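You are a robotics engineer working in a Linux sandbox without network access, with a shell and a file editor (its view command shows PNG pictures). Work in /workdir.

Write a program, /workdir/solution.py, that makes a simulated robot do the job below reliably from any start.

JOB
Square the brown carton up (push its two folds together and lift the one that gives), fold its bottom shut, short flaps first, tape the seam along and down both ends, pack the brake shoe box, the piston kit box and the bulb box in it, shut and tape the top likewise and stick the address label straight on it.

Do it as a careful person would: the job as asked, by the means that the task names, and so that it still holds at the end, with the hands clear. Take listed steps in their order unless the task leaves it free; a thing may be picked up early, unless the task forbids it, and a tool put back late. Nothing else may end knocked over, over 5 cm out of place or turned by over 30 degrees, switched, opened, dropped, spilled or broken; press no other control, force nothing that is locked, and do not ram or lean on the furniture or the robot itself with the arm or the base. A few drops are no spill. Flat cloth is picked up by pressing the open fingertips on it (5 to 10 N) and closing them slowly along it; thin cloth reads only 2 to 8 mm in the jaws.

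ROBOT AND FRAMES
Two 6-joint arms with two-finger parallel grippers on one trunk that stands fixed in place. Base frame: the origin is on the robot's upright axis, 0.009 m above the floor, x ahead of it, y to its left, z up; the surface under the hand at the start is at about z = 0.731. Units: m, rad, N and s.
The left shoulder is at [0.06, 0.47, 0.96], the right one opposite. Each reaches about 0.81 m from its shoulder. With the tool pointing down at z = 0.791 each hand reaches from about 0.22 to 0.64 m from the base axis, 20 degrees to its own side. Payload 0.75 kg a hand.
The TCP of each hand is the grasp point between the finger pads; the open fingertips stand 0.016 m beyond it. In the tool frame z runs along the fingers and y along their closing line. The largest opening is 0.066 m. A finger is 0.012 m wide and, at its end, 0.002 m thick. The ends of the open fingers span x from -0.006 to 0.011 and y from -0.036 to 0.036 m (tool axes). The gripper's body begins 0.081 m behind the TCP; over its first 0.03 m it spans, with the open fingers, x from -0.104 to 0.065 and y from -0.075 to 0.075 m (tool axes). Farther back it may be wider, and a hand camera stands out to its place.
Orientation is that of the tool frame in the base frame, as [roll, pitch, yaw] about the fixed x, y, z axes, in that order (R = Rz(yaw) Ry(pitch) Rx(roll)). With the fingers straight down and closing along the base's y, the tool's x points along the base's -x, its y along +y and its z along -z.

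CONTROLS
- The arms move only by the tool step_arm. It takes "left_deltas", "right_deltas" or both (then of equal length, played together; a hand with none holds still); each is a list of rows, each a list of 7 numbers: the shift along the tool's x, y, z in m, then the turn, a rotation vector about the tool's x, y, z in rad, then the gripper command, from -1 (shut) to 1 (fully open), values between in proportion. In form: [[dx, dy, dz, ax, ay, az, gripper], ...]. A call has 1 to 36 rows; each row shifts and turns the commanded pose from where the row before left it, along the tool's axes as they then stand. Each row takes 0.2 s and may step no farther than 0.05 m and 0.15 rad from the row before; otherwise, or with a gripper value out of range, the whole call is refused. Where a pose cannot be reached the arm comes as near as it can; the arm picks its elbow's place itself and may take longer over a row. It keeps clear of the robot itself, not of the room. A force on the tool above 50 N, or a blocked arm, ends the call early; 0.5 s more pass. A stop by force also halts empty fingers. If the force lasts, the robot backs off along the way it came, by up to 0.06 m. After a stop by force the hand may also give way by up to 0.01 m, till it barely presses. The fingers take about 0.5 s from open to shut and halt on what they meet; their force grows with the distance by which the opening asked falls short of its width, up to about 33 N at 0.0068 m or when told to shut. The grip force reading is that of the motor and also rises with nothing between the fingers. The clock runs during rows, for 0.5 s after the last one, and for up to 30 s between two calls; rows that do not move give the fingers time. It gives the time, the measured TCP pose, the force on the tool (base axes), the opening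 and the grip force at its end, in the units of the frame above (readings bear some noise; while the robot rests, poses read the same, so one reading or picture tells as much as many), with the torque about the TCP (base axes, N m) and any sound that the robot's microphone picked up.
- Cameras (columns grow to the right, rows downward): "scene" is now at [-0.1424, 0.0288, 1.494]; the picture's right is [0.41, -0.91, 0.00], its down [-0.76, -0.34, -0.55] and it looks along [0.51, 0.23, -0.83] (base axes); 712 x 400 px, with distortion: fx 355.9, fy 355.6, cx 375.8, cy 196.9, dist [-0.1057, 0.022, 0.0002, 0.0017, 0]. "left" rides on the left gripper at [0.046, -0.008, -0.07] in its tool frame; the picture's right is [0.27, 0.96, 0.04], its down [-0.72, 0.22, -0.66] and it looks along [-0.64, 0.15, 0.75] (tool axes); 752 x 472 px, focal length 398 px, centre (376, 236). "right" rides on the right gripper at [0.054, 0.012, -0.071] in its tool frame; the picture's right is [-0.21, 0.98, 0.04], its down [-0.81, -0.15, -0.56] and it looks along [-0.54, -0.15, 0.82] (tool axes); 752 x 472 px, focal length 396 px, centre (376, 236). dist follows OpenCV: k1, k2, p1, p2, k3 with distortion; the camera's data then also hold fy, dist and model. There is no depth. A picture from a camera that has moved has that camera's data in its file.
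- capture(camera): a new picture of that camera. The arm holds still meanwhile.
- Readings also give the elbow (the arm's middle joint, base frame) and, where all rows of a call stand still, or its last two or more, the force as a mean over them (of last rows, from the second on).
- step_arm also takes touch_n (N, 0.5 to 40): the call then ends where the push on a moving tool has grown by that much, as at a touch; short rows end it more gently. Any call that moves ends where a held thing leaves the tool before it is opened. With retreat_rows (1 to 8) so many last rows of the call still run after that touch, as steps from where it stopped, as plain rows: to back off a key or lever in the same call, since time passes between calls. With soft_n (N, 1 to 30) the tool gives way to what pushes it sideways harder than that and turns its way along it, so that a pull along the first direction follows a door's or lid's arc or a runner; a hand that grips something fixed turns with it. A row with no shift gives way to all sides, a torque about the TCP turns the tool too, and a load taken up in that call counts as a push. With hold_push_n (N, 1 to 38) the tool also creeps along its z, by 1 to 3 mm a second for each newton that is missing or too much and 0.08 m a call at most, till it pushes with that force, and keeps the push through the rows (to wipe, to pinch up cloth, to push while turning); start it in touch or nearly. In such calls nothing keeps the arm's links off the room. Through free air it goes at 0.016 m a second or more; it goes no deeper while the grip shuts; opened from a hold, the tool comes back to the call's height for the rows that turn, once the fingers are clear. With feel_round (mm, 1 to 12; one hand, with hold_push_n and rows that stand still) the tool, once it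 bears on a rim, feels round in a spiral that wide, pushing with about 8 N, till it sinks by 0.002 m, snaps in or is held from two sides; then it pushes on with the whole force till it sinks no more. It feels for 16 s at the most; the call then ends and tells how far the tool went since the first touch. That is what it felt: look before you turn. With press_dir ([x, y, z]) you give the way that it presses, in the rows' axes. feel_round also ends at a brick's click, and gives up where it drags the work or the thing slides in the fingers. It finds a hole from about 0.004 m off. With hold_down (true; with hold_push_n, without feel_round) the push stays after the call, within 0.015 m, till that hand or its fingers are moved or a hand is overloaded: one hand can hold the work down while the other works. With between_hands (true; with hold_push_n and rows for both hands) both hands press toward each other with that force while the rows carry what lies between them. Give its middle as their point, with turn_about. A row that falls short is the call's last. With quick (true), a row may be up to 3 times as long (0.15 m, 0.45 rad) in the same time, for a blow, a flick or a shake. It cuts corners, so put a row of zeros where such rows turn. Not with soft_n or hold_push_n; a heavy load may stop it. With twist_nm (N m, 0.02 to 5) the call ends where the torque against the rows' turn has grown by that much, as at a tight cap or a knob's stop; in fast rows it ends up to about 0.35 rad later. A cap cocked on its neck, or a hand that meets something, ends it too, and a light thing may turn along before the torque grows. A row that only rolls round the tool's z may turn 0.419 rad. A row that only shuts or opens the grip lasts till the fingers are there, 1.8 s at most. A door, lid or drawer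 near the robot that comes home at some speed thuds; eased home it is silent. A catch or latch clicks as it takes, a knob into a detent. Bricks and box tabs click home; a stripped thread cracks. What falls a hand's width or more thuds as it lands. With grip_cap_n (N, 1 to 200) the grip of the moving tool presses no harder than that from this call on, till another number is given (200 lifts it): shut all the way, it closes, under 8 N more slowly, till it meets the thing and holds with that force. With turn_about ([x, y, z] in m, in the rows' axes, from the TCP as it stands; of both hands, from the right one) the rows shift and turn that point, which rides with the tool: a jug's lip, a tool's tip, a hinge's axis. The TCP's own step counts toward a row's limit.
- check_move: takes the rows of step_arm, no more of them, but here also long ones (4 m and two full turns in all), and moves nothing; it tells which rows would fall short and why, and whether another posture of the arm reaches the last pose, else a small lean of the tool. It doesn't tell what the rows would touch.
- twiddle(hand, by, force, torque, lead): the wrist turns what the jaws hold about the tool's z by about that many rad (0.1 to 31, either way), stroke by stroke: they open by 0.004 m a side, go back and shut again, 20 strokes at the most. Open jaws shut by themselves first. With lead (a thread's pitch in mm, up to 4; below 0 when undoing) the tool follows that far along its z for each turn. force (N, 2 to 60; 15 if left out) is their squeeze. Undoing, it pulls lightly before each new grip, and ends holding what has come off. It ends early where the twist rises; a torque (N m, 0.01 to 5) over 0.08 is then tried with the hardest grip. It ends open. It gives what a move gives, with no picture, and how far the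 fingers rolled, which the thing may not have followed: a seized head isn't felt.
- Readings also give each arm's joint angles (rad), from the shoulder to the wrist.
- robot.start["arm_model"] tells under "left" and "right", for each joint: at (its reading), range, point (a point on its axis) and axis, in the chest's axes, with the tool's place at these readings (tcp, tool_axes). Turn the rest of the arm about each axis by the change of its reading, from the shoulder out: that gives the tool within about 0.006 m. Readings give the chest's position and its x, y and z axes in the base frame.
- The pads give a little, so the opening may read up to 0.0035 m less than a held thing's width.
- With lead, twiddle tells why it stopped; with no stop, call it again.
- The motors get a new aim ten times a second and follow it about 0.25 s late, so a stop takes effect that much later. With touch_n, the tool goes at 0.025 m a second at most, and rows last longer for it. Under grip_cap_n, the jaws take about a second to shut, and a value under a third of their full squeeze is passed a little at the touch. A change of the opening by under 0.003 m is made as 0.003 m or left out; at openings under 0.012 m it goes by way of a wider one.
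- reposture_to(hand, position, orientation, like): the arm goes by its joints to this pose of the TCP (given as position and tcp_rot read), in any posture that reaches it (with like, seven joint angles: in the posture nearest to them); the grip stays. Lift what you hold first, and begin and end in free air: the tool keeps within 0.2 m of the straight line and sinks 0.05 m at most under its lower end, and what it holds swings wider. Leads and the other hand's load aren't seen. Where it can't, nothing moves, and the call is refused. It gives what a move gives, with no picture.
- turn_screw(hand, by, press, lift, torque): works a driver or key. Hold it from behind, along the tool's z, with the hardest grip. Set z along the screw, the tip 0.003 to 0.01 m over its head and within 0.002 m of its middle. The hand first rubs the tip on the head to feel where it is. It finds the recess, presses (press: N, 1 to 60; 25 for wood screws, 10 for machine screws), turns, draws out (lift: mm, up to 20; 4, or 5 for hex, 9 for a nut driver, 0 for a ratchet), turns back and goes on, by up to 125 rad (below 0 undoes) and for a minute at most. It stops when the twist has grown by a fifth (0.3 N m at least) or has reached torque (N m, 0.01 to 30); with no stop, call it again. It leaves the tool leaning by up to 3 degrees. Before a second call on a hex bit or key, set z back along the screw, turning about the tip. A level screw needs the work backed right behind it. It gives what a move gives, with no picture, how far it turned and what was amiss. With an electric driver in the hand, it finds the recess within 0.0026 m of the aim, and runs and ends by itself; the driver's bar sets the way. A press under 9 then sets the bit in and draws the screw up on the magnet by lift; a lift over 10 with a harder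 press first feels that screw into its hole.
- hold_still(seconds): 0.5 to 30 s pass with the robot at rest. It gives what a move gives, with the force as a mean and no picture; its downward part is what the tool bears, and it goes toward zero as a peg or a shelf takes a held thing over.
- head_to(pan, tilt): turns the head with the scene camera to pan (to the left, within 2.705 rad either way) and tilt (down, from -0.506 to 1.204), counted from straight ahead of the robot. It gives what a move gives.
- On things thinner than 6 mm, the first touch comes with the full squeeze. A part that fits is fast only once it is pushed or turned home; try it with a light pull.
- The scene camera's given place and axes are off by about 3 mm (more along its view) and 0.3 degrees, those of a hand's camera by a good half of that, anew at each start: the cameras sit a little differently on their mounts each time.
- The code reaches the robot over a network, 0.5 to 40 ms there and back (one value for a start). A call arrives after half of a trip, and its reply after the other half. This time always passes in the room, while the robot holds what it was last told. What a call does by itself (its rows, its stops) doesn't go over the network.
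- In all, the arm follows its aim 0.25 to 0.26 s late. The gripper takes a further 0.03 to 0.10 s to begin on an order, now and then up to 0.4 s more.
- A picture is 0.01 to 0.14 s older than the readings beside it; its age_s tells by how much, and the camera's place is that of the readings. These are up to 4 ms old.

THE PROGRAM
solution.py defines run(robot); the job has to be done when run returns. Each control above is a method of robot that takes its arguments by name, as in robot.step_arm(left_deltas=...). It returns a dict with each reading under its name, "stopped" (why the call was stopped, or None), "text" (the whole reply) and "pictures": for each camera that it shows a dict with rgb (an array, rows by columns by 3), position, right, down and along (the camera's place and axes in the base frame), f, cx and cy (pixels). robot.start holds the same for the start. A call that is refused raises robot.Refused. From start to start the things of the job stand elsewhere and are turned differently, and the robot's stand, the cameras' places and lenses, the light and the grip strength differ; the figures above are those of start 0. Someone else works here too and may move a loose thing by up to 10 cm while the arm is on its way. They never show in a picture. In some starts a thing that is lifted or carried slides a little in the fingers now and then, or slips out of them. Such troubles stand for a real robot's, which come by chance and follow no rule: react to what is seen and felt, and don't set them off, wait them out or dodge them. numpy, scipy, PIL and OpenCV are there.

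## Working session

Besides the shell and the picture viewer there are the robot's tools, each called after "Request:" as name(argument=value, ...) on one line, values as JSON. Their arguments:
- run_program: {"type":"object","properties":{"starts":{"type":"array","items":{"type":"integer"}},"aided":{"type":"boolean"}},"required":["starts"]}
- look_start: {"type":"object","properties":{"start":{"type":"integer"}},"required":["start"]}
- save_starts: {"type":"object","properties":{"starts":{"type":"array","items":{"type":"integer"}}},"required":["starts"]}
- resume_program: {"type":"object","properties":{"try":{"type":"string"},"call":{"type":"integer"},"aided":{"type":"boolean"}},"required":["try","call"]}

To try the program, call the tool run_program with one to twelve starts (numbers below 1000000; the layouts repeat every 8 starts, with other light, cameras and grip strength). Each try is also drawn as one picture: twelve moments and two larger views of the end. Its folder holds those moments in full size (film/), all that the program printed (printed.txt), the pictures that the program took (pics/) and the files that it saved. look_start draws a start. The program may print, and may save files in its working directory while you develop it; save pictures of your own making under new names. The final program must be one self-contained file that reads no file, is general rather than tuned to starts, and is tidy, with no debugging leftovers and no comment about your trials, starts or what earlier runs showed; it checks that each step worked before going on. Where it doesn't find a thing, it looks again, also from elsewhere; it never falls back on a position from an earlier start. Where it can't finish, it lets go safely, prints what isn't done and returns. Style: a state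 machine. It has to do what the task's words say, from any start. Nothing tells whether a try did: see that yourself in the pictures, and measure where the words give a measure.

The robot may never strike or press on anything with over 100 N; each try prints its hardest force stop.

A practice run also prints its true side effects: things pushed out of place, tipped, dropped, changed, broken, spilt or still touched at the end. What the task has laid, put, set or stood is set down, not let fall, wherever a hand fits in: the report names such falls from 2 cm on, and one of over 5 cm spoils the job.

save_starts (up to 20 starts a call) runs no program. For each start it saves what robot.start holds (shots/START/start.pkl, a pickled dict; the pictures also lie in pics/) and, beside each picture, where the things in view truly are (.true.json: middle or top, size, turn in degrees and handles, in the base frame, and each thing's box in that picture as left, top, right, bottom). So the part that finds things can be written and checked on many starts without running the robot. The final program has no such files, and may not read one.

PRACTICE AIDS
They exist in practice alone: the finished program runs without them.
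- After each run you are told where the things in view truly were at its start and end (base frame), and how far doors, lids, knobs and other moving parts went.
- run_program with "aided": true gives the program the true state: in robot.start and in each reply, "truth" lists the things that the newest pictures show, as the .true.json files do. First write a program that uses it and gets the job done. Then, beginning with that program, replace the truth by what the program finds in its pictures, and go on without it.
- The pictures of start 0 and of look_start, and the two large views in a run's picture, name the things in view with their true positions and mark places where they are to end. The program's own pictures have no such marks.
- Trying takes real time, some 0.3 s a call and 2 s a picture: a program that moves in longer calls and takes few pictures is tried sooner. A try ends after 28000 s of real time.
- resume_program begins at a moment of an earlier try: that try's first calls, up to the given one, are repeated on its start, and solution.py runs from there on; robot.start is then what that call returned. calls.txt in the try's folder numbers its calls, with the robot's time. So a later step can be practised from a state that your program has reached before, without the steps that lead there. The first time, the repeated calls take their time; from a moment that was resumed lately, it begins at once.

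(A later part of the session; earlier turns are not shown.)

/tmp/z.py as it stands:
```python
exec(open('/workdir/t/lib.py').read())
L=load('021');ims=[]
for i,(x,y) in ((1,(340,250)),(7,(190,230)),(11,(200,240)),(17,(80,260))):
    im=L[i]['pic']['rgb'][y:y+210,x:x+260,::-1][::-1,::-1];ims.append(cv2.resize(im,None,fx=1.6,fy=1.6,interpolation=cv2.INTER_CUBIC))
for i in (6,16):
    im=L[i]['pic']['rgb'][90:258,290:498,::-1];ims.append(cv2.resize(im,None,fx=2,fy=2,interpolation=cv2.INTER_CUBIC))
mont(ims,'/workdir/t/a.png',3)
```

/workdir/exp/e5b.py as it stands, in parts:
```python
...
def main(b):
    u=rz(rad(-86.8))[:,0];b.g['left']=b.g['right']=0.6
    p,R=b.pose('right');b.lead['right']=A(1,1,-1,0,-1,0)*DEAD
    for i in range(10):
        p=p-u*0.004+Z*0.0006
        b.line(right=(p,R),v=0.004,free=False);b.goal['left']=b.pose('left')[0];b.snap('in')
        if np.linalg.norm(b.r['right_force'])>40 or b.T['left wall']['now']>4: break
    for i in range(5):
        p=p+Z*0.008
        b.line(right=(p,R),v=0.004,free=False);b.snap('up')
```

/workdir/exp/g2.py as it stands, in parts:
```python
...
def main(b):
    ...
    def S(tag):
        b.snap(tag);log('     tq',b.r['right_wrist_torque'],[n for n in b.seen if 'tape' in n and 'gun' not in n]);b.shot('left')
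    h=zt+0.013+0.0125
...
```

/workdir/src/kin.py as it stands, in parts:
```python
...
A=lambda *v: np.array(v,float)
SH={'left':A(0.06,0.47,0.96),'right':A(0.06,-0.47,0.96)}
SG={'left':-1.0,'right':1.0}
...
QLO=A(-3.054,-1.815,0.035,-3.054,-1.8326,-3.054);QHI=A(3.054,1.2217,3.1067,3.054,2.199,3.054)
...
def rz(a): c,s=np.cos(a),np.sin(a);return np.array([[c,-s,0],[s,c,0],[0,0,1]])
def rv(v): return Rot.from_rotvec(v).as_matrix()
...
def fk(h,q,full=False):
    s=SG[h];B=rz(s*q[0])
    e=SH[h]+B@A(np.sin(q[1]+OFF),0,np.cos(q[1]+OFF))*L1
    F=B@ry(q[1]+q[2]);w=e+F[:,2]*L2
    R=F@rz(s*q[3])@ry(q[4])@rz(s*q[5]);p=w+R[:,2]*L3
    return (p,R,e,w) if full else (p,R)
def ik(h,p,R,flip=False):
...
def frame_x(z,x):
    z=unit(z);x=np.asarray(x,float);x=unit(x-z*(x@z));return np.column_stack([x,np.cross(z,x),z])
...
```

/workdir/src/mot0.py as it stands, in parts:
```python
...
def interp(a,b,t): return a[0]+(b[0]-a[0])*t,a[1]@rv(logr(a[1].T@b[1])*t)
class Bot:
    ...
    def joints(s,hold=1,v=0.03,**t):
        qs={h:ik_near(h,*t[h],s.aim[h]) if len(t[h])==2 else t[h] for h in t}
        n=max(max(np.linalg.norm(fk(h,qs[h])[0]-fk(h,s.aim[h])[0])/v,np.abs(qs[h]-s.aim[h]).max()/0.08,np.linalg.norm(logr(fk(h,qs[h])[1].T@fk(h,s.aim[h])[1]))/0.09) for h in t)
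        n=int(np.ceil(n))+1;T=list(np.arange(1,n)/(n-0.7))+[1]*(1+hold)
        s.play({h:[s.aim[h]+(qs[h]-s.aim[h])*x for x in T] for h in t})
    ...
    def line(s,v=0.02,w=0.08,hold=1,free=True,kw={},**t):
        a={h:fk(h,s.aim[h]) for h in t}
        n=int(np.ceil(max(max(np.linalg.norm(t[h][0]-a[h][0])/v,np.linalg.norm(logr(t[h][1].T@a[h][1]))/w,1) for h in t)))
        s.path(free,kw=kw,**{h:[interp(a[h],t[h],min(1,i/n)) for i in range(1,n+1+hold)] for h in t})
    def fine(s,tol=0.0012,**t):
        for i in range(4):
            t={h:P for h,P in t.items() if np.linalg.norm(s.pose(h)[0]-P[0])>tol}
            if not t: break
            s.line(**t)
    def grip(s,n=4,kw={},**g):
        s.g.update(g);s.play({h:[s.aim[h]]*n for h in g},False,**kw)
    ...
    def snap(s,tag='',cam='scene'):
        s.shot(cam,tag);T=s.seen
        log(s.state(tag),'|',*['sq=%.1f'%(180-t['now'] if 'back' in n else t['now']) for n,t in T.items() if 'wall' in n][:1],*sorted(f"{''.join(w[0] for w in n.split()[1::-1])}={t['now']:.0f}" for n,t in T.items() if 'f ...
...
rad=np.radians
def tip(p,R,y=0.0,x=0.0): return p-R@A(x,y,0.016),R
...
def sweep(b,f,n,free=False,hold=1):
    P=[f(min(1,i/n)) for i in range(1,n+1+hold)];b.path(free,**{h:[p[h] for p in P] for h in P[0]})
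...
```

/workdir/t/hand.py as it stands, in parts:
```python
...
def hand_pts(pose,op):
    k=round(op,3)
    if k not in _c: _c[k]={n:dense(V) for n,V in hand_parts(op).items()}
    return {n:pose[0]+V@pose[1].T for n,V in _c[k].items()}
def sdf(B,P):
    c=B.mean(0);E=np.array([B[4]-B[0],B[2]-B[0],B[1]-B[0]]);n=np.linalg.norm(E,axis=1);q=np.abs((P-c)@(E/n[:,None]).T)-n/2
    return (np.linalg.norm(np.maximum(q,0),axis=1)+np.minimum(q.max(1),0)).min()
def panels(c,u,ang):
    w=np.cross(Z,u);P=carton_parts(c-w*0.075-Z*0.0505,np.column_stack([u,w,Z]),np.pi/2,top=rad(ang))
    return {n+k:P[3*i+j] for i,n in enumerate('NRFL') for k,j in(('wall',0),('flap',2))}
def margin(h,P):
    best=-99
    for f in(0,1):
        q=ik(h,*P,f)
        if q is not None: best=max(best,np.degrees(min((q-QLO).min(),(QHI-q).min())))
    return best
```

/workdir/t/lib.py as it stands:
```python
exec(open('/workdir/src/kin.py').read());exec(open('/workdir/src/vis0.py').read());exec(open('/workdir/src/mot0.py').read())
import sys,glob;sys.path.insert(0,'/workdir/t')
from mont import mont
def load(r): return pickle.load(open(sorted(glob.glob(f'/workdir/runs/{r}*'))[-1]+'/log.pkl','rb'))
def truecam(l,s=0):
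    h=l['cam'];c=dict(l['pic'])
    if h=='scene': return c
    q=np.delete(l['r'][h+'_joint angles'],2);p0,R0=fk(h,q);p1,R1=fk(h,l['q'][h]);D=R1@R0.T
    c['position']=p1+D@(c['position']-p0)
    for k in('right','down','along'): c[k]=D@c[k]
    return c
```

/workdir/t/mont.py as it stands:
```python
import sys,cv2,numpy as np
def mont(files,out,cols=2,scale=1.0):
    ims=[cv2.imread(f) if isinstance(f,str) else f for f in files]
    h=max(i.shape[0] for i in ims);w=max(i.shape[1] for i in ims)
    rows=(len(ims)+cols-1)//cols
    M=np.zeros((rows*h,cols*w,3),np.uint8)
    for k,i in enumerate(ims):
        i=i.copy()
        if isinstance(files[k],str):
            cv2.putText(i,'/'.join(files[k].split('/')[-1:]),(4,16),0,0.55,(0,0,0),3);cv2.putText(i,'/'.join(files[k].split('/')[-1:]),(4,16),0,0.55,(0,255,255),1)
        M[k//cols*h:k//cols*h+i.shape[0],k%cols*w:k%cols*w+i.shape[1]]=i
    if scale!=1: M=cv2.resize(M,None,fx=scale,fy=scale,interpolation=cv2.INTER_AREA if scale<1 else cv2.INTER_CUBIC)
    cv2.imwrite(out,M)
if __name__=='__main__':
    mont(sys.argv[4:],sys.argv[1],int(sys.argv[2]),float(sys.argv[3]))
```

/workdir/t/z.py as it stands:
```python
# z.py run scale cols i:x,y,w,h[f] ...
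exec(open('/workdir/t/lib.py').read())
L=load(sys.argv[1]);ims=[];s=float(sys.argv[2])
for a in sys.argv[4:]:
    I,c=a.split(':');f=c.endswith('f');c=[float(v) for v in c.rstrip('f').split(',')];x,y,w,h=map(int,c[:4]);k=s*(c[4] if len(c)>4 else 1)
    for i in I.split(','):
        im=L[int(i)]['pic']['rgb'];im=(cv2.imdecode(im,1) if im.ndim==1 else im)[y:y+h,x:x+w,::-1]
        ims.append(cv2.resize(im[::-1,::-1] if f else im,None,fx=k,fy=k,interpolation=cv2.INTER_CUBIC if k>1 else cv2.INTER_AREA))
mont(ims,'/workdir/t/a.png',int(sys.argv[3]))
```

View /workdir/t/a.png

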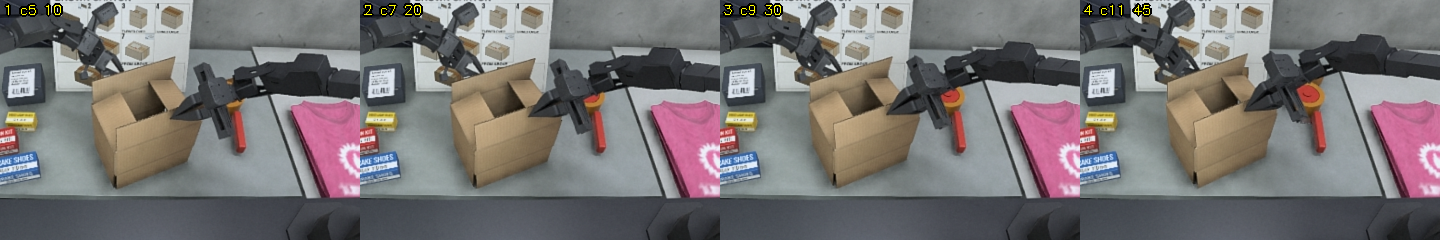

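```bash
cd /workdir
cat > t/p3.py <<'E'
exec(open('/workdir/t/hand.py').read())
c=A(0.3725,-0.0755,0.9095);u=rz(rad(-69.5))[:,0];w=np.cross(Z,u)
def pose(h,th,lean,yaw,w0,z=-0.010,u0=0.052):
    n=-SG[h]*u;t=rad(90-th)
    R=frame_x(n*np.cos(t)-Z*np.sin(t),-w);R=rz(rad(yaw*SG[h]))@rv(u*rad(lean))@R
    return tip(c+Z*z+n*u0+w*w0,R,x=0.004,y=0.035*np.sign(R[:,1]@n))
PB={a:panels(c,u,(a,a,a,a)) for a in range(0,130,2)}
res=[]
for th in (25,35):
 for lean in (-10,0,10,20,30):
  for yaw in (-30,-15,0,15,30):
   for w0 in (-0.04,-0.025,-0.01,0.005,0.02,0.035,0.05):
    P=pose('right',th,lean,yaw,w0);H=hand_pts(P,0.066);V=np.vstack(list(H.values()))[::3]
    cl={k:sdf(PB[0][k+'flap'],V) for k in 'NF'}
    if min(cl.values())<0.003: continue
    L=next((a for a in range(60,130,2) if sdf(PB[a]['Rflap'],V)>0),130)
    am={k:next((a for a in range(0,92,4) if sdf(PB[a][k+'flap'],V)<0),92) for k in 'NF'}
    res.append((max(am.values()),th,lean,yaw,w0,am,{k:round(v*1000) for k,v in cl.items()},L,round(sdf(PB[0]['Rwall'],V)*1000),[round(margin(h,pose(h,th,lean,yaw,w0))) for h in SH]))
for r in sorted(res,key=lambda r:-r[0])[:22]: print(r)
E
python3 t/p3.py
```

```text
(48, 25, 10, 0, 0.005, {'N': 4, 'F': 48}, {'N': 4, 'F': 11}, 102, 37, [24, 45])
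(44, 25, 20, 0, 0.02, {'N': 8, 'F': 44}, {'N': 6, 'F': 22}, 102, 33, [24, 47])
(40, 25, 30, 0, 0.035, {'N': 16, 'F': 40}, {'N': 11, 'F': 23}, 106, 29, [23, 48])
(36, 25, 10, 15, -0.01, {'N': 8, 'F': 36}, {'N': 6, 'F': 13}, 102, 36, [24, 43])
(36, 25, 20, 0, 0.05, {'N': 36, 'F': 12}, {'N': 36, 'F': 6}, 102, 33, [23, 42])
(36, 35, 20, -15, 0.035, {'N': 12, 'F': 36}, {'N': 7, 'F': 5}, 110, 24, [26, 48])
(32, 25, 10, 0, 0.02, {'N': 16, 'F': 32}, {'N': 19, 'F': 13}, 102, 37, [23, 43])
(32, 25, 20, -15, 0.035, {'N': 8, 'F': 32}, {'N': 5, 'F': 23}, 100, 43, [18, 48])
(32, 25, 20, 0, 0.035, {'N': 24, 'F': 32}, {'N': 21, 'F': 21}, 102, 33, [23, 45])
(32, 25, 20, 15, 0.005, {'N': 12, 'F': 32}, {'N': 9, 'F': 22}, 104, 32, [26, 45])
(32, 25, 30, -15, 0.05, {'N': 20, 'F': 32}, {'N': 12, 'F': 21}, 100, 41, [16, 48])
(32, 25, 30, 0, 0.05, {'N': 32, 'F': 28}, {'N': 26, 'F': 9}, 106, 29, [23, 46])
(32, 35, 20, 0, 0.02, {'N': 16, 'F': 32}, {'N': 10, 'F': 5}, 114, 15, [29, 46])
(32, 35, 20, 0, 0.035, {'N': 32, 'F': 20}, {'N': 25, 'F': 3}, 114, 15, [29, 43])
(32, 35, 30, -15, 0.05, {'N': 12, 'F': 32}, {'N': 9, 'F': 16}, 112, 23, [23, 47])
(28, 25, 0, 0, 0.02, {'N': 28, 'F': 12}, {'N': 34, 'F': 8}, 100, 40, [21, 38])
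(28, 25, 10, -15, 0.05, {'N': 28, 'F': 12}, {'N': 30, 'F': 12}, 98, 44, [19, 42])
(28, 25, 10, 0, 0.035, {'N': 28, 'F': 12}, {'N': 34, 'F': 12}, 102, 37, [22, 40])
(28, 25, 30, 15, 0.02, {'N': 20, 'F': 28}, {'N': 14, 'F': 13}, 106, 26, [27, 46])
(28, 35, 20, -30, 0.05, {'N': 8, 'F': 28}, {'N': 5, 'F': 16}, 104, 33, [19, 48])
(28, 35, 20, -15, 0.05, {'N': 28, 'F': 24}, {'N': 22, 'F': 5}, 110, 24, [25, 46])
(28, 35, 30, 0, 0.035, {'N': 28, 'F': 28}, {'N': 17, 'F': 12}, 114, 12, [28, 46])
```

```bash
cd /workdir && cat > exp/f9.py <<'E'
START=3
WATCH=['brown carton']
def shut(b,c,u):
    w=np.cross(Z,u)   # c: centre of the plane of the long hinges
    def F(h,al,out=0.0,up=0.0,r=0.06):
        n=SG[h]*w;m=-SG[h]*u;a=rad(al);t=rad(35);tau=np.interp(al,[0,45,90],[30,15,5])
        R=rv(m*rad(-tau))@frame_x(m*np.cos(t)-Z*np.sin(t),-Z)
        return {h:tip(c+Z*up-n*0.077+(Z*np.cos(a)+n*np.sin(a))*r+(Z*np.sin(a)-n*np.cos(a))*(0.003+out)-m*0.03,R,x=0.009)}
    def H(back):
        t=rad(65);R=rv(u*rad(20))@frame_x(-u*np.cos(t)-Z*np.sin(t),-w)
        return tip(c-Z*0.014-u*0.052+w*0.025+Z*back,R,x=0.004,y=0.035*np.sign(R[:,1]@-u))
    b.g['left']=-1;b.g['right']=1
    b.line(**F('left',0,0.02,0.06),right=H(0.14));b.line(**F('left',0,0.015),right=H(0.05));b.snap('pre')
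    b.line(right=H(0),v=0.005,free=False);b.snap('held')
    for a,e in ((0,15),(15,33),(33,45),(45,70),(70,95)):
        sweep(b,lambda s:F('left',a+(e-a)*s),(e-a)//4);b.snap(str(e))
        if e==33: b.line(right=H(0.05),v=0.005);b.line(right=(H(0.14)[0]+u*0.05,H(0)[1]));b.snap('out')
        if b.T['back bottom flap']['now']<e-28: return
    b.g['right']=-1;b.line(**F('right',0,0.03,0.06));b.line(**F('right',0,0.015));b.snap('pre2')
    for a,e in ((0,45),(45,95)): sweep(b,lambda s:F('right',a+(e-a)*s),(e-a)//4);b.snap(str(e))
def main(b): shut(b,A(0.373,-0.075,0.9095),rz(rad(-70))[:,0])
E
./mk exp/f9.py; python3 t/dry.py 038 -1
```

```text
dry done 12
```

Request:
resume_program(try="038_start3", call=60, aided=true)

```text
start 3: the program ran to its end; ended at 107 s after 12 calls; force stops 0; side effects: pa carton back bottom is still touched; picture: runs/040_start3/film.png
truly, at the start (base frame, m): brown carton middle [0.428, 0.043, 0.735], turned -87.0 degrees; brake shoe box middle [0.302, 0.265, 0.755], turned -77.0 degrees; brown carton inside top [0.383, 0.041, 0.811], turned -87.0 degrees; piston kit box middle [0.388, 0.317, 0.757], turned -77.0 degrees; bulb box middle [0.465, 0.276, 0.753], turned -92.0 degrees; address label middle [0.573, 0.283, 0.808], turned -82.0 degrees; label feeder middle [0.598, 0.287, 0.77], turned -82.0 degrees; brown carton left bottom flap middle [0.341, 0.074, 0.741], turned to 0.0 degrees (shut 90.0, open 0.0); brown carton front bottom flap middle [0.339, 0.038, 0.735], turned to 0.0 degrees (shut 90.0, open 0.0); brown carton back bottom flap middle [0.348, -0.111, 0.744], turned to 0.0 degrees (shut 90.0, open 0.0); brown carton left wall middle [0.426, 0.078, 0.741], turned to 2.0 degrees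 (shut 90.0, open 0.0); brown carton back wall middle [0.436, -0.106, 0.744], turned to 178.0 degrees (shut 90.0, open 0.0); brown carton left top flap middle [0.511, 0.083, 0.741], turned to 0.0 degrees (shut 90.0, open 0.0); brown carton front top flap middle [0.517, 0.048, 0.735], turned to 0.0 degrees (shut 90.0, open 0.0); brown carton back top flap middle [0.525, -0.101, 0.744], turned to 0.0 degrees (shut 90.0, open 0.0)
truly, at the end (base frame, m): brown carton middle [0.276, -0.124, 0.859], turned -60.0 degrees; brake shoe box middle [0.302, 0.265, 0.755], turned -77.0 degrees; brown carton inside top [0.342, -0.085, 0.904], turned -60.0 degrees; piston kit box middle [0.388, 0.317, 0.757], turned -77.0 degrees; bulb box middle [0.465, 0.276, 0.753], turned -92.0 degrees; address label middle [0.573, 0.283, 0.808], turned -82.0 degrees; brown carton back bottom flap middle [0.411, -0.052, 0.948], turned to 1.3 degrees (shut 90.0, open 0.0); brown carton left bottom flap middle [0.305, -0.024, 0.916], turned to 75.3 degrees (shut 90.0, open 0.0); brown carton back wall middle [0.412, -0.052, 0.86], turned to 92.6 degrees (shut 90.0, open 0.0); brown carton right bottom flap middle [0.383, -0.151, 0.908], turned to 86.9 degrees (shut 90.0, open 0.0); brown carton front bottom flap middle [0.276, -0.124, 0.948], turned to 0.3 degrees (shut 90.0, open 0.0); brown carton left wall middle [0.287, 0.009, 0.86], turned to 87.4 degrees (shut 90.0, open 0.0); brown carton right wall middle [0.401, -0.184, 0.86], turned to 87.4 degrees (shut 90.0, open 0.0); brown carton back top flap middle [0.411, -0.052, 0.771], turned to 0.7 degrees (shut 90.0, open 0.0); brown carton left top flap middle [0.288, 0.009, 0.775], turned to -0.0 degrees (shut 90.0, open 0.0); brown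 carton right top flap middle [0.401, -0.184, 0.775], turned to 0.0 degrees (shut 90.0, open 0.0)
truly, parts that move: brown carton left bottom flap turns from 90 (shut) to 0 (open) degrees: 0 at the start, 0 to 100.7 on the way, 75.3 at the end; brown carton front bottom flap turns from 90 (shut) to 0 (open) degrees: 0 at the start, 0 to 0.3 on the way, 0.3 at the end; brown carton back bottom flap turns from 90 (shut) to 0 (open) degrees: 0 at the start, 0 to 12.9 on the way, 1.3 at the end; brown carton left wall turns from 90 (shut) to 0 (open) degrees: 2 at the start, 2 to 90 on the way, 87.4 at the end; brown carton back wall turns from 90 (shut) to 0 (open) degrees: 178 at the start, 90 to 178 on the way, 92.6 at the end; brown carton left top flap turns from 90 (shut) to 0 (open) degrees: 0 at the start, 0 to 0 on the way, -0 at the end; brown carton front top flap turns from 90 (shut) to 0 (open) degrees: 0 at the start, 0 to 8.4 on the way, 8.4 at the end; brown carton back top flap turns from 90 (shut) to 0 (open) degrees: 0 at the start, 0 to 0.7 on the way, 0.7 at the end
```

```bash
cd /workdir && python3 t/v.py -l -c 230,60,360,240 -n 4 -s 1 -i=1:
```

```text
3 pre l(459,-3,985) e(2,1,2) F(2,-1,4) w0 r(394,-52,944) e(-1,1,-2) F(-4,-4,1) w66 | sq=90.0 bl=75 br=72 tf=2 bro[0.301,-0.101,0.859]-70.0/90
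5 held r(397,-50,903) e(1,3,6) F(1,2,6) w66 | sq=87.4 bl=97 br=98 tf=2 bro[0.297,-0.103,0.859]-68.0/90
7 15 l(432,-13,979) e(5,2,-4) F(14,-7,0) w0 | sq=87.7 bb=8 bl=100 br=100 tf=2 bro[0.294,-0.104,0.859]-68.0/89
9 33 l(418,-19,981) e(9,3,4) F(12,-8,3) w0 | sq=87.5 bb=13 bl=101 br=100 tf=8 bro[0.286,-0.107,0.859]-68.0/89
12 out r(414,-99,1042) e(2,1,5) F(0,1,-6) w66 | sq=87.4 bb=1 bl=75 br=87 bro[0.276,-0.124,0.859]-60.0/90
```

View /workdir/t/a.png

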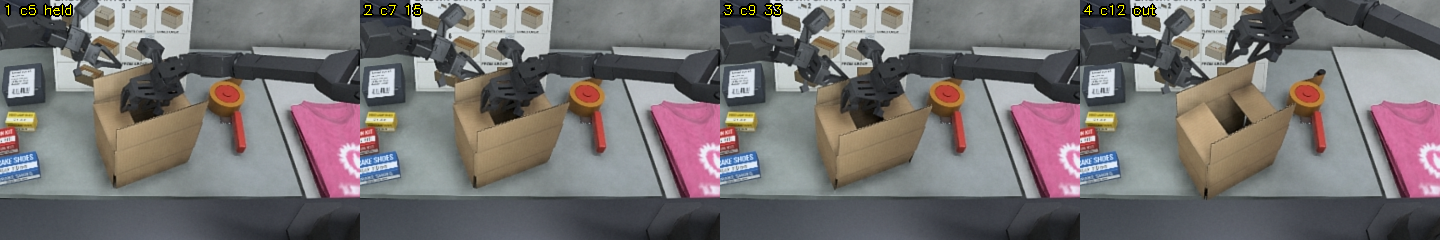

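```bash
cd /workdir && python3 - <<'E'
exec(open('/workdir/t/hand.py').read())
for l in load('040'):
    T={t['name'].replace('brown carton ',''):t for t in l['truth']}
    P=fk('right',l['q']['right']);print(l['tag'],P[0],l['r']['right_force'],l['r']['right_wrist_torque'],l['r']['left_force'])
    if 'left wall' in T:
        u=rz(rad(T['brown carton']['yaw']))[:,0];w=np.cross(Z,u);c=A(*T['brown carton']['centre'])+w*0.077+Z*0.0505
        g=lambda n:T.get(n+' bottom flap',{'now':99})['now']
        B=panels(c,u,(g('front'),g('right'),g('back'),g('left')));H=hand_pts(P,0.066)
        print('   ',sorted((round(sdf(B[k],H[n])*1000),n,k) for k in B for n in H)[:5])
E
python3 t/z.py 040 3.5 2 1,3:290,90,190,190
```

```text
pre [ 0.3944 -0.0519  0.9443] [-4.5, -3.8, 0.6] [0.12, -0.07, -0.1] [1.6, -0.6, 3.5]
    [(5, 'f-', 'Rflap'), (16, 'f+', 'Lflap'), (17, 'cam', 'Nflap'), (32, 'f-', 'Fflap'), (37, 'f-', 'Fwall')]
held [ 0.3967 -0.0497  0.9027] [0.7, 1.9, 5.9] [-0.14, 0.18, 0.07] [2.4, -0.7, 3.5]
    [(-2, 'f-', 'Rflap'), (0, 'f+', 'Lflap'), (16, 'cam', 'Nflap'), (23, 'block', 'Fflap'), (27, 'f-', 'Fflap')]
15 [ 0.3967 -0.0494  0.9029] [-0.4, 0.6, 5.4] [-0.1, 0.1, 0.03] [13.6, -7.1, -0.3]
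    [(-2, 'f-', 'Rflap'), (2, 'f+', 'Lflap'), (19, 'cam', 'Nflap'), (19, 'wrist', 'Fflap'), (20, 'f-', 'Fflap')]
33 [ 0.3966 -0.0495  0.9018] [-1.0, 1.1, 5.3] [-0.02, 0.09, 0.03] [11.9, -7.5, 3.1]
    [(-2, 'f-', 'Rflap'), (3, 'f+', 'Lflap'), (3, 'wrist', 'Fflap'), (10, 'f-', 'Fflap'), (11, 'f+', 'Fflap')]
out [ 0.4143 -0.0986  1.0418] [0.5, 1.3, -5.5] [0.1, -0.15, -0.05] [6.3, -5.4, 0.1]
    [(31, 'f-', 'Fflap'), (56, 'f+', 'Fflap'), (97, 'cam', 'Nflap'), (101, 'f-', 'Rflap'), (104, 'f-', 'Fwall')]
```

View /workdir/t/a.png

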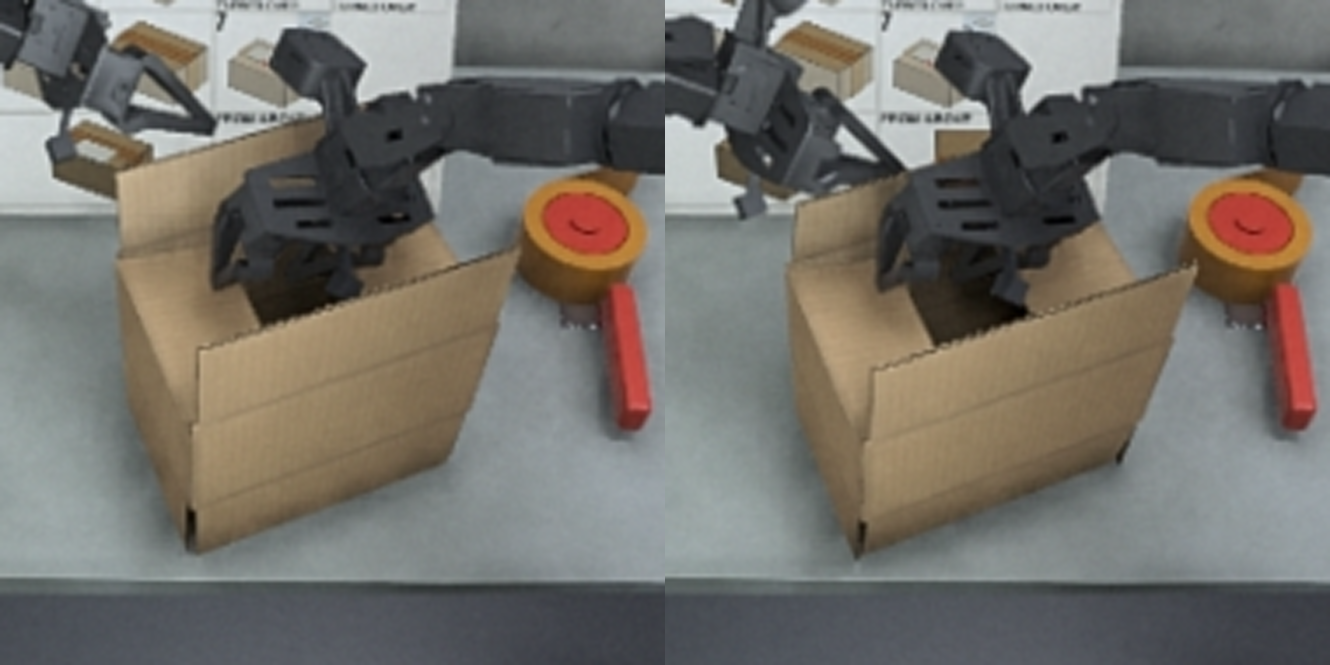

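```bash
cd /workdir
cat > exp/f9.py <<'E'
START=3
WATCH=['brown carton']
def shut(b,c,u):
    w=np.cross(Z,u)   # c: centre of the plane of the long hinges
    def F(h,al,back=0.0,r=0.05):
        n=SG[h]*w;m=-SG[h]*u;t=rad(20);Q=rv(m*rad(al))
        R=Q@frame_x(m*np.cos(t)-Z*np.sin(t),-Z)
        return {h:tip(c-n*0.077+Q@Z*r-m*0.083-R[:,2]*back,R,x=0.004)}
    def H(up):
        t=rad(67);R=rv(u*rad(14))@frame_x(-u*np.cos(t)-Z*np.sin(t),-w)
        return tip(c-Z*0.014-u*0.052+w*0.012+Z*up,R,x=0.004,y=0.035*np.sign(R[:,1]@-u))
    b.g['left']=0.2;b.g['right']=1
    p,R=F('left',0,0.06)['left']
    b.line(left=(p+Z*0.06,R),right=H(0.14));b.line(left=(p,R),right=H(0.05));b.line(**F('left',0));b.fine(**F('left',0));b.snap('pre')
    b.grip(left=-1,kw=dict(grip_cap_n=15));b.snap('pinch')
    b.line(right=H(0),v=0.005,free=False);b.snap('held')
    for a,e in ((0,18),(18,36),(36,50),(50,65),(65,82)):
        sweep(b,lambda s:F('left',a+(e-a)*s),(e-a)//4);b.snap(str(e))
        if e==36: b.line(right=H(0.05),v=0.005);b.line(right=H(0.14));b.snap('out')
        if b.T['back bottom flap']['now']<e-28: return
    b.g['right']=0.2;p,R=F('right',0,0.06)['right']
    b.line(right=(p+Z*0.06,R));b.line(right=(p,R));b.line(**F('right',0));b.fine(**F('right',0));b.grip(right=-1,kw=dict(grip_cap_n=15));b.snap('pre2')
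    for a,e in ((0,45),(45,82)): sweep(b,lambda s:F('right',a+(e-a)*s),(e-a)//4);b.snap(str(e))
    sweep(b,lambda s:{**F('right',82-32*s),**F('left',82-32*s)},8);b.grip(left=-0.4,right=-0.4)
    b.line(**F('right',50,0.07),**F('left',50,0.07));b.snap('rel')
def main(b): shut(b,A(0.373,-0.075,0.9095),rz(rad(-70))[:,0])
E
sed -i 's/^            s.start=dict(l\[.r.\]);s.truth=l\[.truth.\]/            s.start=dict(l["r"]);s.truth=[dict(t,now=90) if "now" in t else t for t in l["truth"]]/' t/dry.py; ./mk exp/f9.py; python3 t/dry.py 038 -1
```

```text
call 15 left limit/jump 0 [ 0.8268  0.2561  2.038   2.6159  0.4496 -3.1024]
call 15 left limit/jump 1 [0.8506 0.2812 2.0548 2.7416 0.4604 2.9981]
call 20 left limit/jump 1 [0.9395 0.323  2.1109 3.1229 0.5882 2.3842]
call 20 left limit/jump 2 [ 0.9591  0.3393  2.1214 -3.0974  0.6361  2.2614]
call 20 left limit/jump 3 [ 0.9591  0.3393  2.1214 -3.0974  0.6361  2.2614]
call 39 left limit/jump 6 [ 0.9695  0.3254  2.1151 -3.0594  0.6719  2.1717]
call 39 left limit/jump 7 [ 0.954   0.3092  2.1073 -3.1035  0.6279  2.2676]
call 39 left limit/jump 8 [ 0.954   0.3092  2.1073 -3.1035  0.6279  2.2676]
call 40 left limit/jump 0 [ 0.954   0.3092  2.1073 -3.1035  0.6279  2.2676]
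call 40 left limit/jump 1 [ 0.954   0.3092  2.1073 -3.1035  0.6279  2.2676]
call 40 left limit/jump 2 [ 0.954   0.3092  2.1073 -3.1035  0.6279  2.2676]
call 40 left limit/jump 3 [ 0.954   0.3092  2.1073 -3.1035  0.6279  2.2676]
call 41 left limit/jump 0 [ 0.9571  0.2607  2.1872 -3.1003  0.6533  2.2671]
call 41 left limit/jump 1 [ 0.9606  0.2115  2.2514 -3.0963  0.6683  2.2659]
call 41 left limit/jump 2 [ 0.9618  0.1611  2.3139 -3.0946  0.6805  2.264 ]
call 41 left limit/jump 3 [ 0.9629  0.1093  2.3749 -3.0932  0.6896  2.2613]
call 41 left limit/jump 4 [ 0.9629  0.1093  2.3749 -3.0932  0.6896  2.2613]
dry done 42
```

```bash
cd /workdir && cat >> t/hand.py <<'E'
def pathmargin(h,Ps):
    out=[]
    for f in(0,1):
        Q=[ik(h,*P,f) for P in Ps]
        if any(q is None for q in Q): return [-99,-99]
        Q=np.unwrap(np.array(Q),axis=0);out.append(int(np.degrees(min((Q-QLO).min(),(QHI-Q).min(),np.abs(Q[:,4]).min()))))
    return out
E
cat > t/p4.py <<'E'
exec(open('/workdir/t/hand.py').read())
u=rz(rad(-70))[:,0];w=np.cross(Z,u)
def F(c,h,side,pitch,bs,al,r=0.05):
    m=-SG[h]*u;t=rad(pitch);Q=rv(u*side*rad(al));R=Q@frame_x(m*np.cos(t)-Z*np.sin(t),(-Z-m)*bs)
    return tip(c+side*w*0.077+Q@Z*r-m*0.083,R,x=0.004)
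for h in SH:
  for side in (1,-1):
    for bs in (1,-1):
        print(h,'far' if side>0 else 'near',bs,{p:np.min([pathmargin(h,[F(A(0.373,-0.075,z),h,side,p,bs,a) for a in range(0,85,7)]) for z in(0.91,0.84)],0).tolist() for p in(-15,0,15,30,45,60,80)})
E
python3 t/p4.py
```

```text
left far 1 {-15: [-73, 19], 0: [-82, 25], 15: [-90, 26], 30: [-104, 10], 45: [4, -132], 60: [21, -111], 80: [12, -91]}
left far -1 {-15: [20, -72], 0: [19, -81], 15: [-5, -89], 30: [-34, -103], 45: [-88, -133], 60: [-66, -112], 80: [-49, -91]}
left near 1 {-15: [-15, 14], 0: [-2, 26], 15: [-1, 25], 30: [5, 6], 45: [8, 4], 60: [11, -2], 80: [-4, -4]}
left near -1 {-15: [-17, -3], 0: [0, -3], 15: [2, -1], 30: [7, 4], 45: [7, 5], 60: [0, -1], 80: [-1, -4]}
right far 1 {-15: [-44, -2], 0: [-53, 11], 15: [-62, 18], 30: [-72, 24], 45: [-82, 26], 60: [-89, 19], 80: [8, -163]}
right far -1 {-15: [6, -42], 0: [14, -51], 15: [21, -61], 30: [26, -71], 45: [30, -81], 60: [11, -89], 80: [-92, -164]}
right near 1 {-15: [13, 0], 0: [20, 11], 15: [15, 3], 30: [9, -7], 45: [1, -19], 60: [-12, -33], 80: [-99, -99]}
right near -1 {-15: [20, 0], 0: [21, 11], 15: [16, 3], 30: [10, -6], 45: [1, -19], 60: [-11, -32], 80: [-99, -99]}
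```

```bash
cd /workdir && cat > exp/f9.py <<'E'
START=3
WATCH=['brown carton']
def shut(b,c,u):
    w=np.cross(Z,u)   # c: centre of the plane of the long hinges
    def F(al,back=0.0,r=0.045):
        t=rad(22);Q=rv(u*rad(al));R=Q@frame_x(-u*np.cos(t)-Z*np.sin(t),Z)
        return dict(right=tip(c+w*0.077+Q@Z*r+u*0.083-R[:,2]*back,R,x=0.004))
    def H(up):
        t=rad(67);R=rv(u*rad(14))@frame_x(u*np.cos(t)-Z*np.sin(t),-w)
        return tip(c-Z*0.014+u*0.052+w*0.012+Z*up,R,x=0.004,y=0.035*np.sign(R[:,1]@u))
    b.g['right']=0.2;b.g['left']=1
    p,R=F(0,0.06)['right']
    b.joints(right=(p+Z*0.06+u*0.03,R));b.line(right=(p,R),left=H(0.14));b.line(**F(0),left=H(0.05));b.fine(**F(0),left=H(0.05));b.snap('pre')
    b.grip(right=-1,kw=dict(grip_cap_n=15));b.snap('pinch')
    b.line(left=H(0),v=0.005,free=False);b.snap('held')
    for a,e in ((0,18),(18,36),(36,50),(50,65),(65,80)):
        sweep(b,lambda s:F(a+(e-a)*s),(e-a)//4);b.snap(str(e))
        if e==36: b.line(left=H(0.05),v=0.005);b.line(left=H(0.14));b.snap('out')
        if b.T['back bottom flap']['now']<e-28: return
    def N(al,out=0.0,up=0.0,r=0.045):
        t=rad(45);Q=rv(-u*rad(al));R=rv(u*rad(np.interp(al,[60,85],[15,0])))@frame_x(u*np.cos(t)-Z*np.sin(t),-Z)
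        return dict(left=tip(c+Z*up-w*0.077+Q@(Z*r-w*(0.002+out))-u*0.04,R,x=0.009,y=-0.034))
    b.line(**N(0,0.025,0.07));b.line(**N(0,0.02));b.snap('pre2')
    for a,e in ((0,40),(40,75)): sweep(b,lambda s:N(a+(e-a)*s),(e-a)//4);b.snap(str(e))
    sweep(b,lambda s:F(80-8*s),3);b.grip(right=-0.6);b.line(**F(72,0.07));b.snap('rel')
    sweep(b,lambda s:N(75+30*s),6);b.snap('shut')
def main(b): shut(b,A(0.373,-0.075,0.9095),rz(rad(-70))[:,0])
E
./mk exp/f9.py; python3 t/dry.py 038 -1
```

```text
rkdir/solution.py", line 170, in line
    s.path(free,kw=kw,**{h:[interp(a[h],t[h],min(1,i/n)) for i in range(1,n+1+hold)] for h in t})
    ~~~~~~^^^^^^^^^^^^^^^^^^^^^^^^^^^^^^^^^^^^^^^^^^^^^^^^^^^^^^^^^^^^^^^^^^^^^^^^^^^^^^^^^^^^^^^
  File "/workdir/solution.py", line 165, in path
    for p,R in P: q=ik_near(h,p,R,q);Q[h].append(q)
                    ~~~~~~~^^^^^^^^^
  File "/workdir/solution.py", line 115, in ik_near
    if q is None: raise ValueError(f'out of reach {h} {p}')
                  ^^^^^^^^^^^^^^^^^^^^^^^^^^^^^^^^^^^^^^^^^
ValueError: out of reach left [ 0.3923 -0.0824  1.0375]

dry done 1
```

```bash
cd /workdir && sed -i 's/+w\*0.012+Z\*up,R/+w*0.012+Z*up-u*max(0,up-0.05)*0.8,R/' exp/f9.py; ./mk exp/f9.py; python3 t/dry.py 038 -1
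```

```text
dry done 34
```

Request:
resume_program(try="038_start3", call=60, aided=true)

```text
start 3: the program ran to its end; ended at 139 s after 36 calls; force stops 0; side effects: pa carton back bottom is still touched; pa carton front bottom is still touched; picture: runs/041_start3/film.png
truly, at the start (base frame, m): brown carton middle [0.428, 0.043, 0.735], turned -87.0 degrees; brake shoe box middle [0.302, 0.265, 0.755], turned -77.0 degrees; brown carton inside top [0.383, 0.041, 0.811], turned -87.0 degrees; piston kit box middle [0.388, 0.317, 0.757], turned -77.0 degrees; bulb box middle [0.465, 0.276, 0.753], turned -92.0 degrees; address label middle [0.573, 0.283, 0.808], turned -82.0 degrees; label feeder middle [0.598, 0.287, 0.77], turned -82.0 degrees; brown carton left bottom flap middle [0.341, 0.074, 0.741], turned to 0.0 degrees (shut 90.0, open 0.0); brown carton front bottom flap middle [0.339, 0.038, 0.735], turned to 0.0 degrees (shut 90.0, open 0.0); brown carton back bottom flap middle [0.348, -0.111, 0.744], turned to 0.0 degrees (shut 90.0, open 0.0); brown carton left wall middle [0.426, 0.078, 0.741], turned to 2.0 degrees (shut 90.0, open 0.0); brown carton back wall middle [0.436, -0.106, 0.744], turned to 178.0 degrees (shut 90.0, open 0.0); brown carton left top flap middle [0.511, 0.083, 0.741], turned to 0.0 degrees (shut 90.0, open 0.0); brown carton front top flap middle [0.517, 0.048, 0.735], turned to 0.0 degrees (shut 90.0, open 0.0); brown carton back top flap middle [0.525, -0.101, 0.744], turned to 0.0 degrees (shut 90.0, open 0.0)
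truly, at the end (base frame, m): brown carton middle [0.303, -0.099, 0.859], turned -79.0 degrees; brake shoe box middle [0.302, 0.265, 0.755], turned -77.0 degrees; brown carton inside top [0.378, -0.085, 0.904], turned -79.0 degrees; piston kit box middle [0.388, 0.317, 0.757], turned -77.0 degrees; bulb box middle [0.465, 0.276, 0.753], turned -92.0 degrees; address label middle [0.573, 0.283, 0.808], turned -82.0 degrees; brown carton left bottom flap middle [0.364, -0.016, 0.907], turned to 89.2 degrees (shut 90.0, open 0.0); brown carton front bottom flap middle [0.338, -0.092, 0.923], turned to 70.3 degrees (shut 90.0, open 0.0); brown carton back bottom flap middle [0.419, -0.084, 0.919], turned to 76.9 degrees (shut 90.0, open 0.0); brown carton right bottom flap middle [0.394, -0.16, 0.907], turned to 89.4 degrees (shut 90.0, open 0.0); brown carton right wall middle [0.4, -0.198, 0.859], turned to 87.4 degrees (shut 90.0, open 0.0); brown carton left wall middle [0.359, 0.022, 0.859], turned to 87.4 degrees (shut 90.0, open 0.0); brown carton back wall middle [0.455, -0.077, 0.859], turned to 92.6 degrees (shut 90.0, open 0.0); brown carton right top flap middle [0.4, -0.198, 0.774], turned to 0.0 degrees (shut 90.0, open 0.0); brown carton left top flap middle [0.359, 0.022, 0.774], turned to 0.0 degrees (shut 90.0, open 0.0); brown carton front top flap middle [0.303, -0.099, 0.771], turned to 0.1 degrees (shut 90.0, open 0.0)
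truly, parts that move: brown carton left bottom flap turns from 90 (shut) to 0 (open) degrees: 0 at the start, 0 to 96.9 on the way, 89.2 at the end; brown carton front bottom flap turns from 90 (shut) to 0 (open) degrees: 0 at the start, 0 to 70.3 on the way, 70.3 at the end; brown carton back bottom flap turns from 90 (shut) to 0 (open) degrees: 0 at the start, 0 to 76.9 on the way, 76.9 at the end; brown carton left wall turns from 90 (shut) to 0 (open) degrees: 2 at the start, 2 to 91.9 on the way, 87.4 at the end; brown carton back wall turns from 90 (shut) to 0 (open) degrees: 178 at the start, 88.1 to 178 on the way, 92.6 at the end; brown carton left top flap turns from 90 (shut) to 0 (open) degrees: 0 at the start, 0 to 0 on the way, 0 at the end; brown carton front top flap turns from 90 (shut) to 0 (open) degrees: 0 at the start, 0 to 7.3 on the way, 0.1 at the end; brown carton back top flap turns from 90 (shut) to 0 (open) degrees: 0 at the start, 0 to 1.2 on the way, 0.6 at the end
```

```bash
cd /workdir && python3 t/v.py -l -c 230,60,360,240 -n 4 -s 1 -i=1:
```

```text
6 pre l(393,-82,947) e(1,0,0) F(0,2,-5) w66 r(480,-142,957) e(0,0,0) F(1,0,3) w40 | sq=90.0 bl=75 br=72 tf=2 bro[0.301,-0.101,0.859]-70.0/90
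8 pinch r(480,-142,955) e(0,0,-2) F(-2,-1,2) w3 | sq=90.5 bl=75 br=72 tf=2 bro[0.297,-0.102,0.859]-71.0/90
10 held l(393,-85,910) e(1,-2,13) F(3,-4,6) w66 | sq=90.5 bl=96 br=93 tf=2 bro[0.297,-0.101,0.859]-71.0/90
12 18 r(468,-147,954) e(2,0,-1) F(12,5,-1) w3 | sq=90.2 bb=14 bl=96 br=94 tf=3 bro[0.295,-0.102,0.859]-71.0/89
14 36 r(455,-152,949) e(2,0,1) F(12,3,-2) w3 | sq=90.0 bb=31 bl=97 br=94 tf=3 bro[0.294,-0.103,0.859]-71.0/89
17 out l(369,-12,1044) e(2,2,6) F(7,-14,2) w66 | sq=90.1 bb=31 bl=85 br=84 tf=4 bro[0.294,-0.103,0.859]-71.0/89
19 50 r(448,-155,945) e(3,-1,6) F(10,3,1) w6 | sq=90.1 bb=37 bl=86 br=85 tf=7 bro[0.289,-0.104,0.859]-71.0/89
21 65 r(442,-157,935) e(3,0,6) F(3,1,7) w5 | sq=90.2 bb=55 bl=88 br=87 tf=7 bro[0.291,-0.104,0.859]-71.0/90
23 80 r(438,-158,925) e(2,0,7) F(3,2,9) w4 | sq=90.1 bb=71 bl=89 br=88 tf=6 bro[0.291,-0.104,0.859]-71.0/90
26 pre2 l(292,-58,985) e(0,-1,4) F(0,-2,4) w66 | sq=90.0 bb=71 bl=88 br=88 tf=6 bro[0.291,-0.104,0.859]-71.0/90
28 40 l(325,-48,980) e(-12,-8,9) F(-6,-2,10) w66 | sq=91.3 bb=71 bf=13 bl=89 br=88 tb=1 tf=4 bro[0.3,-0.101,0.86]-74.0/90
30 75 l(354,-38,959) e(-1,-5,15) F(-7,6,8) w66 | sq=91.8 bb=70 bf=54 bl=89 br=89 bro[0.3,-0.1,0.859]-75.0/90
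34 rel r(434,-226,931) e(-2,1,-1) F(7,2,-6) w13 | sq=87.4 bb=64 bf=56 bl=89 br=89 tf=2 bro[0.301,-0.099,0.859]-79.0/90
36 shut l(362,-37,942) e(3,-4,24) F(2,-2,16) w66 | sq=87.4 bb=77 bf=70 bl=89 br=89 bro[0.303,-0.099,0.859]-79.0/90
```

View /workdir/t/a.png

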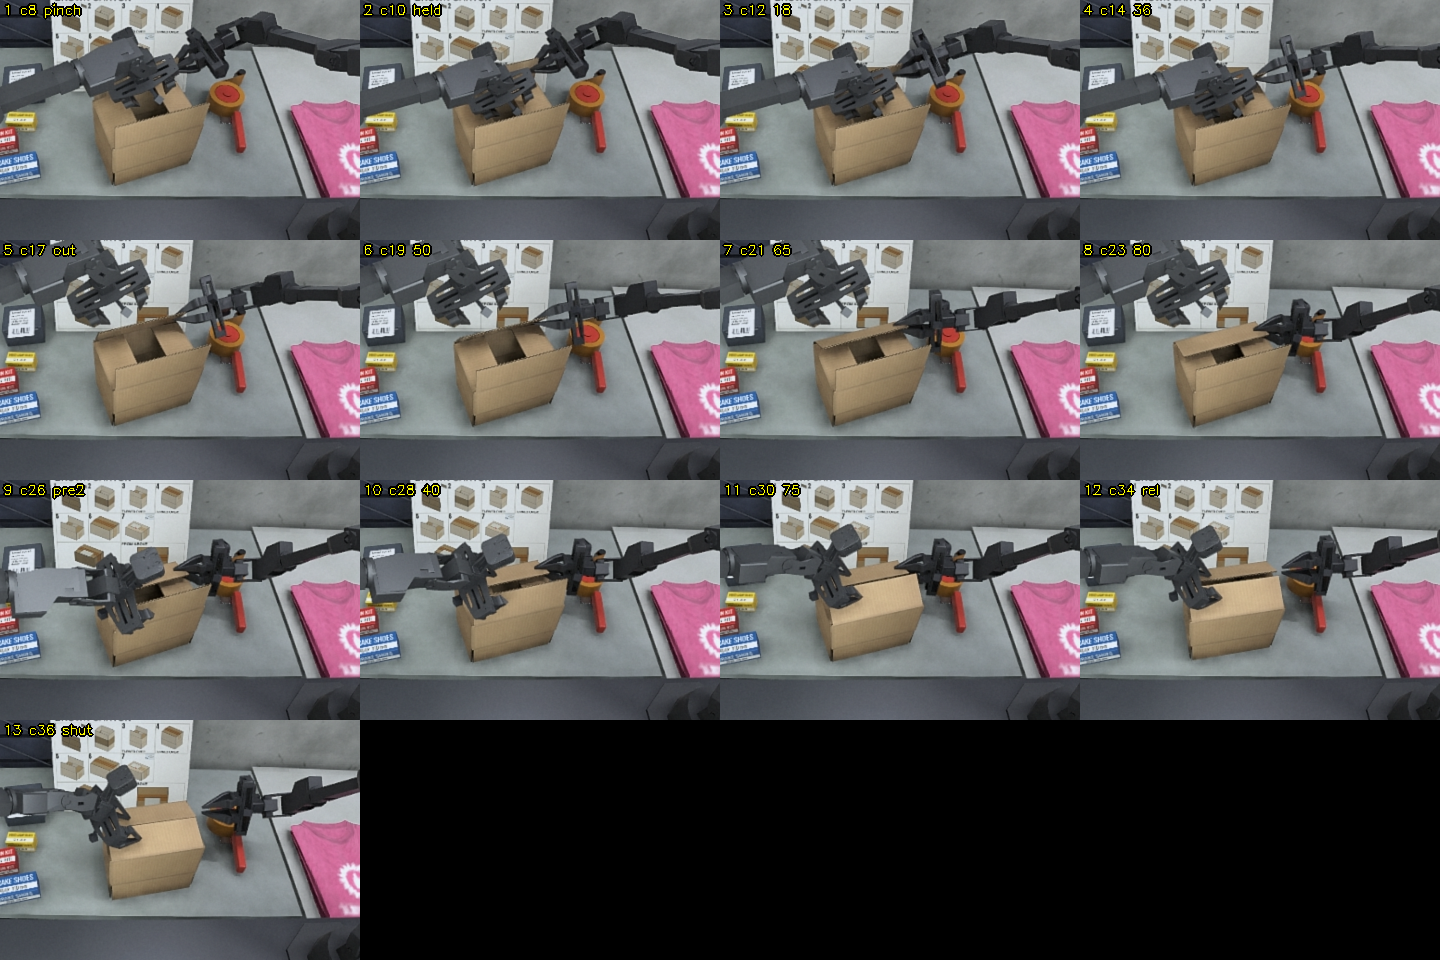

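```bash
cd /workdir
cat exp/g1.py exp/g2.py; python3 - <<'E'
import cv2,numpy as np
exec(open('/workdir/t/lib.py').read())
L=load('020');print([(i,l['cam'],l['tag']) for i,l in enumerate(L)])
L=load('022');print([(i,l['cam'],l['tag']) for i,l in enumerate(L)])
E
python3 t/v.py -r 020 -cam left -n 2 -i=-2:
```

```text
START=3
WATCH=['red tape gun']
def main(b):
    b.head(0,0.95);zt=0.7327
    G=rz(rad(-6));g=A(0.512,-0.348,0.762)+G@GRIP;R=G@G2T
    RL=frame_x(A(0,-0.3,-1),A(0,1,0))
    b.g['right']=0.4
    b.joints(right=(g+Z*0.1,R),left=tip(A(0.42,0.12,zt+0.1),RL));b.snap('above');b.shot('right')
    b.line(right=(g,R),v=0.015);b.fine(right=(g,R));b.grip(6,right=-1);b.snap('grip');b.shot('right')
    log(b.T['red tape gun'])
    b.line(right=(g+Z*0.04,R),v=0.005);b.snap('lift');b.shot('right')
    b.line(right=(g+Z*0.2,R),v=0.015);b.snap('lift');b.shot('right')
    t=A(-1,0,0)
    b.joints(right=gun_pose(A(0.5,-0.06,zt+0.08),t,10));b.snap('vert');b.shot('right');b.shot('left')
    log(b.T['red tape gun']);log(b.r['text'])
START=3
WATCH=['red tape gun']
def main(b):
    zt=0.7327;b.g['right']=-1
    RL=frame_x(A(0,-0.8,-1),A(0,1,0));t=A(-1,0,0)
    b.line(left=tip(A(0.43,0.06,zt+0.04),RL),right=gun_pose(A(0.48,-0.1,zt+0.04),t,10))
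    b.line(left=tip(A(0.43,0.06,zt+0.005),RL),v=0.005,free=False)
    def S(tag):
        b.snap(tag);log('     tq',b.r['right_wrist_torque'],[n for n in b.seen if 'tape' in n and 'gun' not in n]);b.shot('left')
    h=zt+0.013+0.0125
    b.line(right=gun_pose(A(0.48,-0.1,h-0.02),t,10),v=0.004,free=False,hold=6);S('down')
    for x in (0.46,0.43,0.40):
        b.line(right=gun_pose(A(x,-0.1,h-0.02),t,15),v=0.006,free=False);S('roll')
    b.line(right=gun_pose(A(x-0.02,-0.1,h+0.04),t,15),v=0.005);S('off')
[(0, 'scene', 'above'), (1, 'right', ''), (2, 'scene', 'grip'), (3, 'right', ''), (4, 'scene', 'lift'), (5, 'right', ''), (6, 'scene', 'lift'), (7, 'right', ''), (8, 'scene', 'vert'), (9, 'right', ''), (10, 'left', '')]
[(0, 'scene', 'down'), (1, 'left', ''), (2, 'scene', 'roll'), (3, 'left', ''), (4, 'scene', 'roll'), (5, 'left', ''), (6, 'scene', 'roll'), (7, 'left', ''), (8, 'scene', 'off'), (9, 'left', '')]
```

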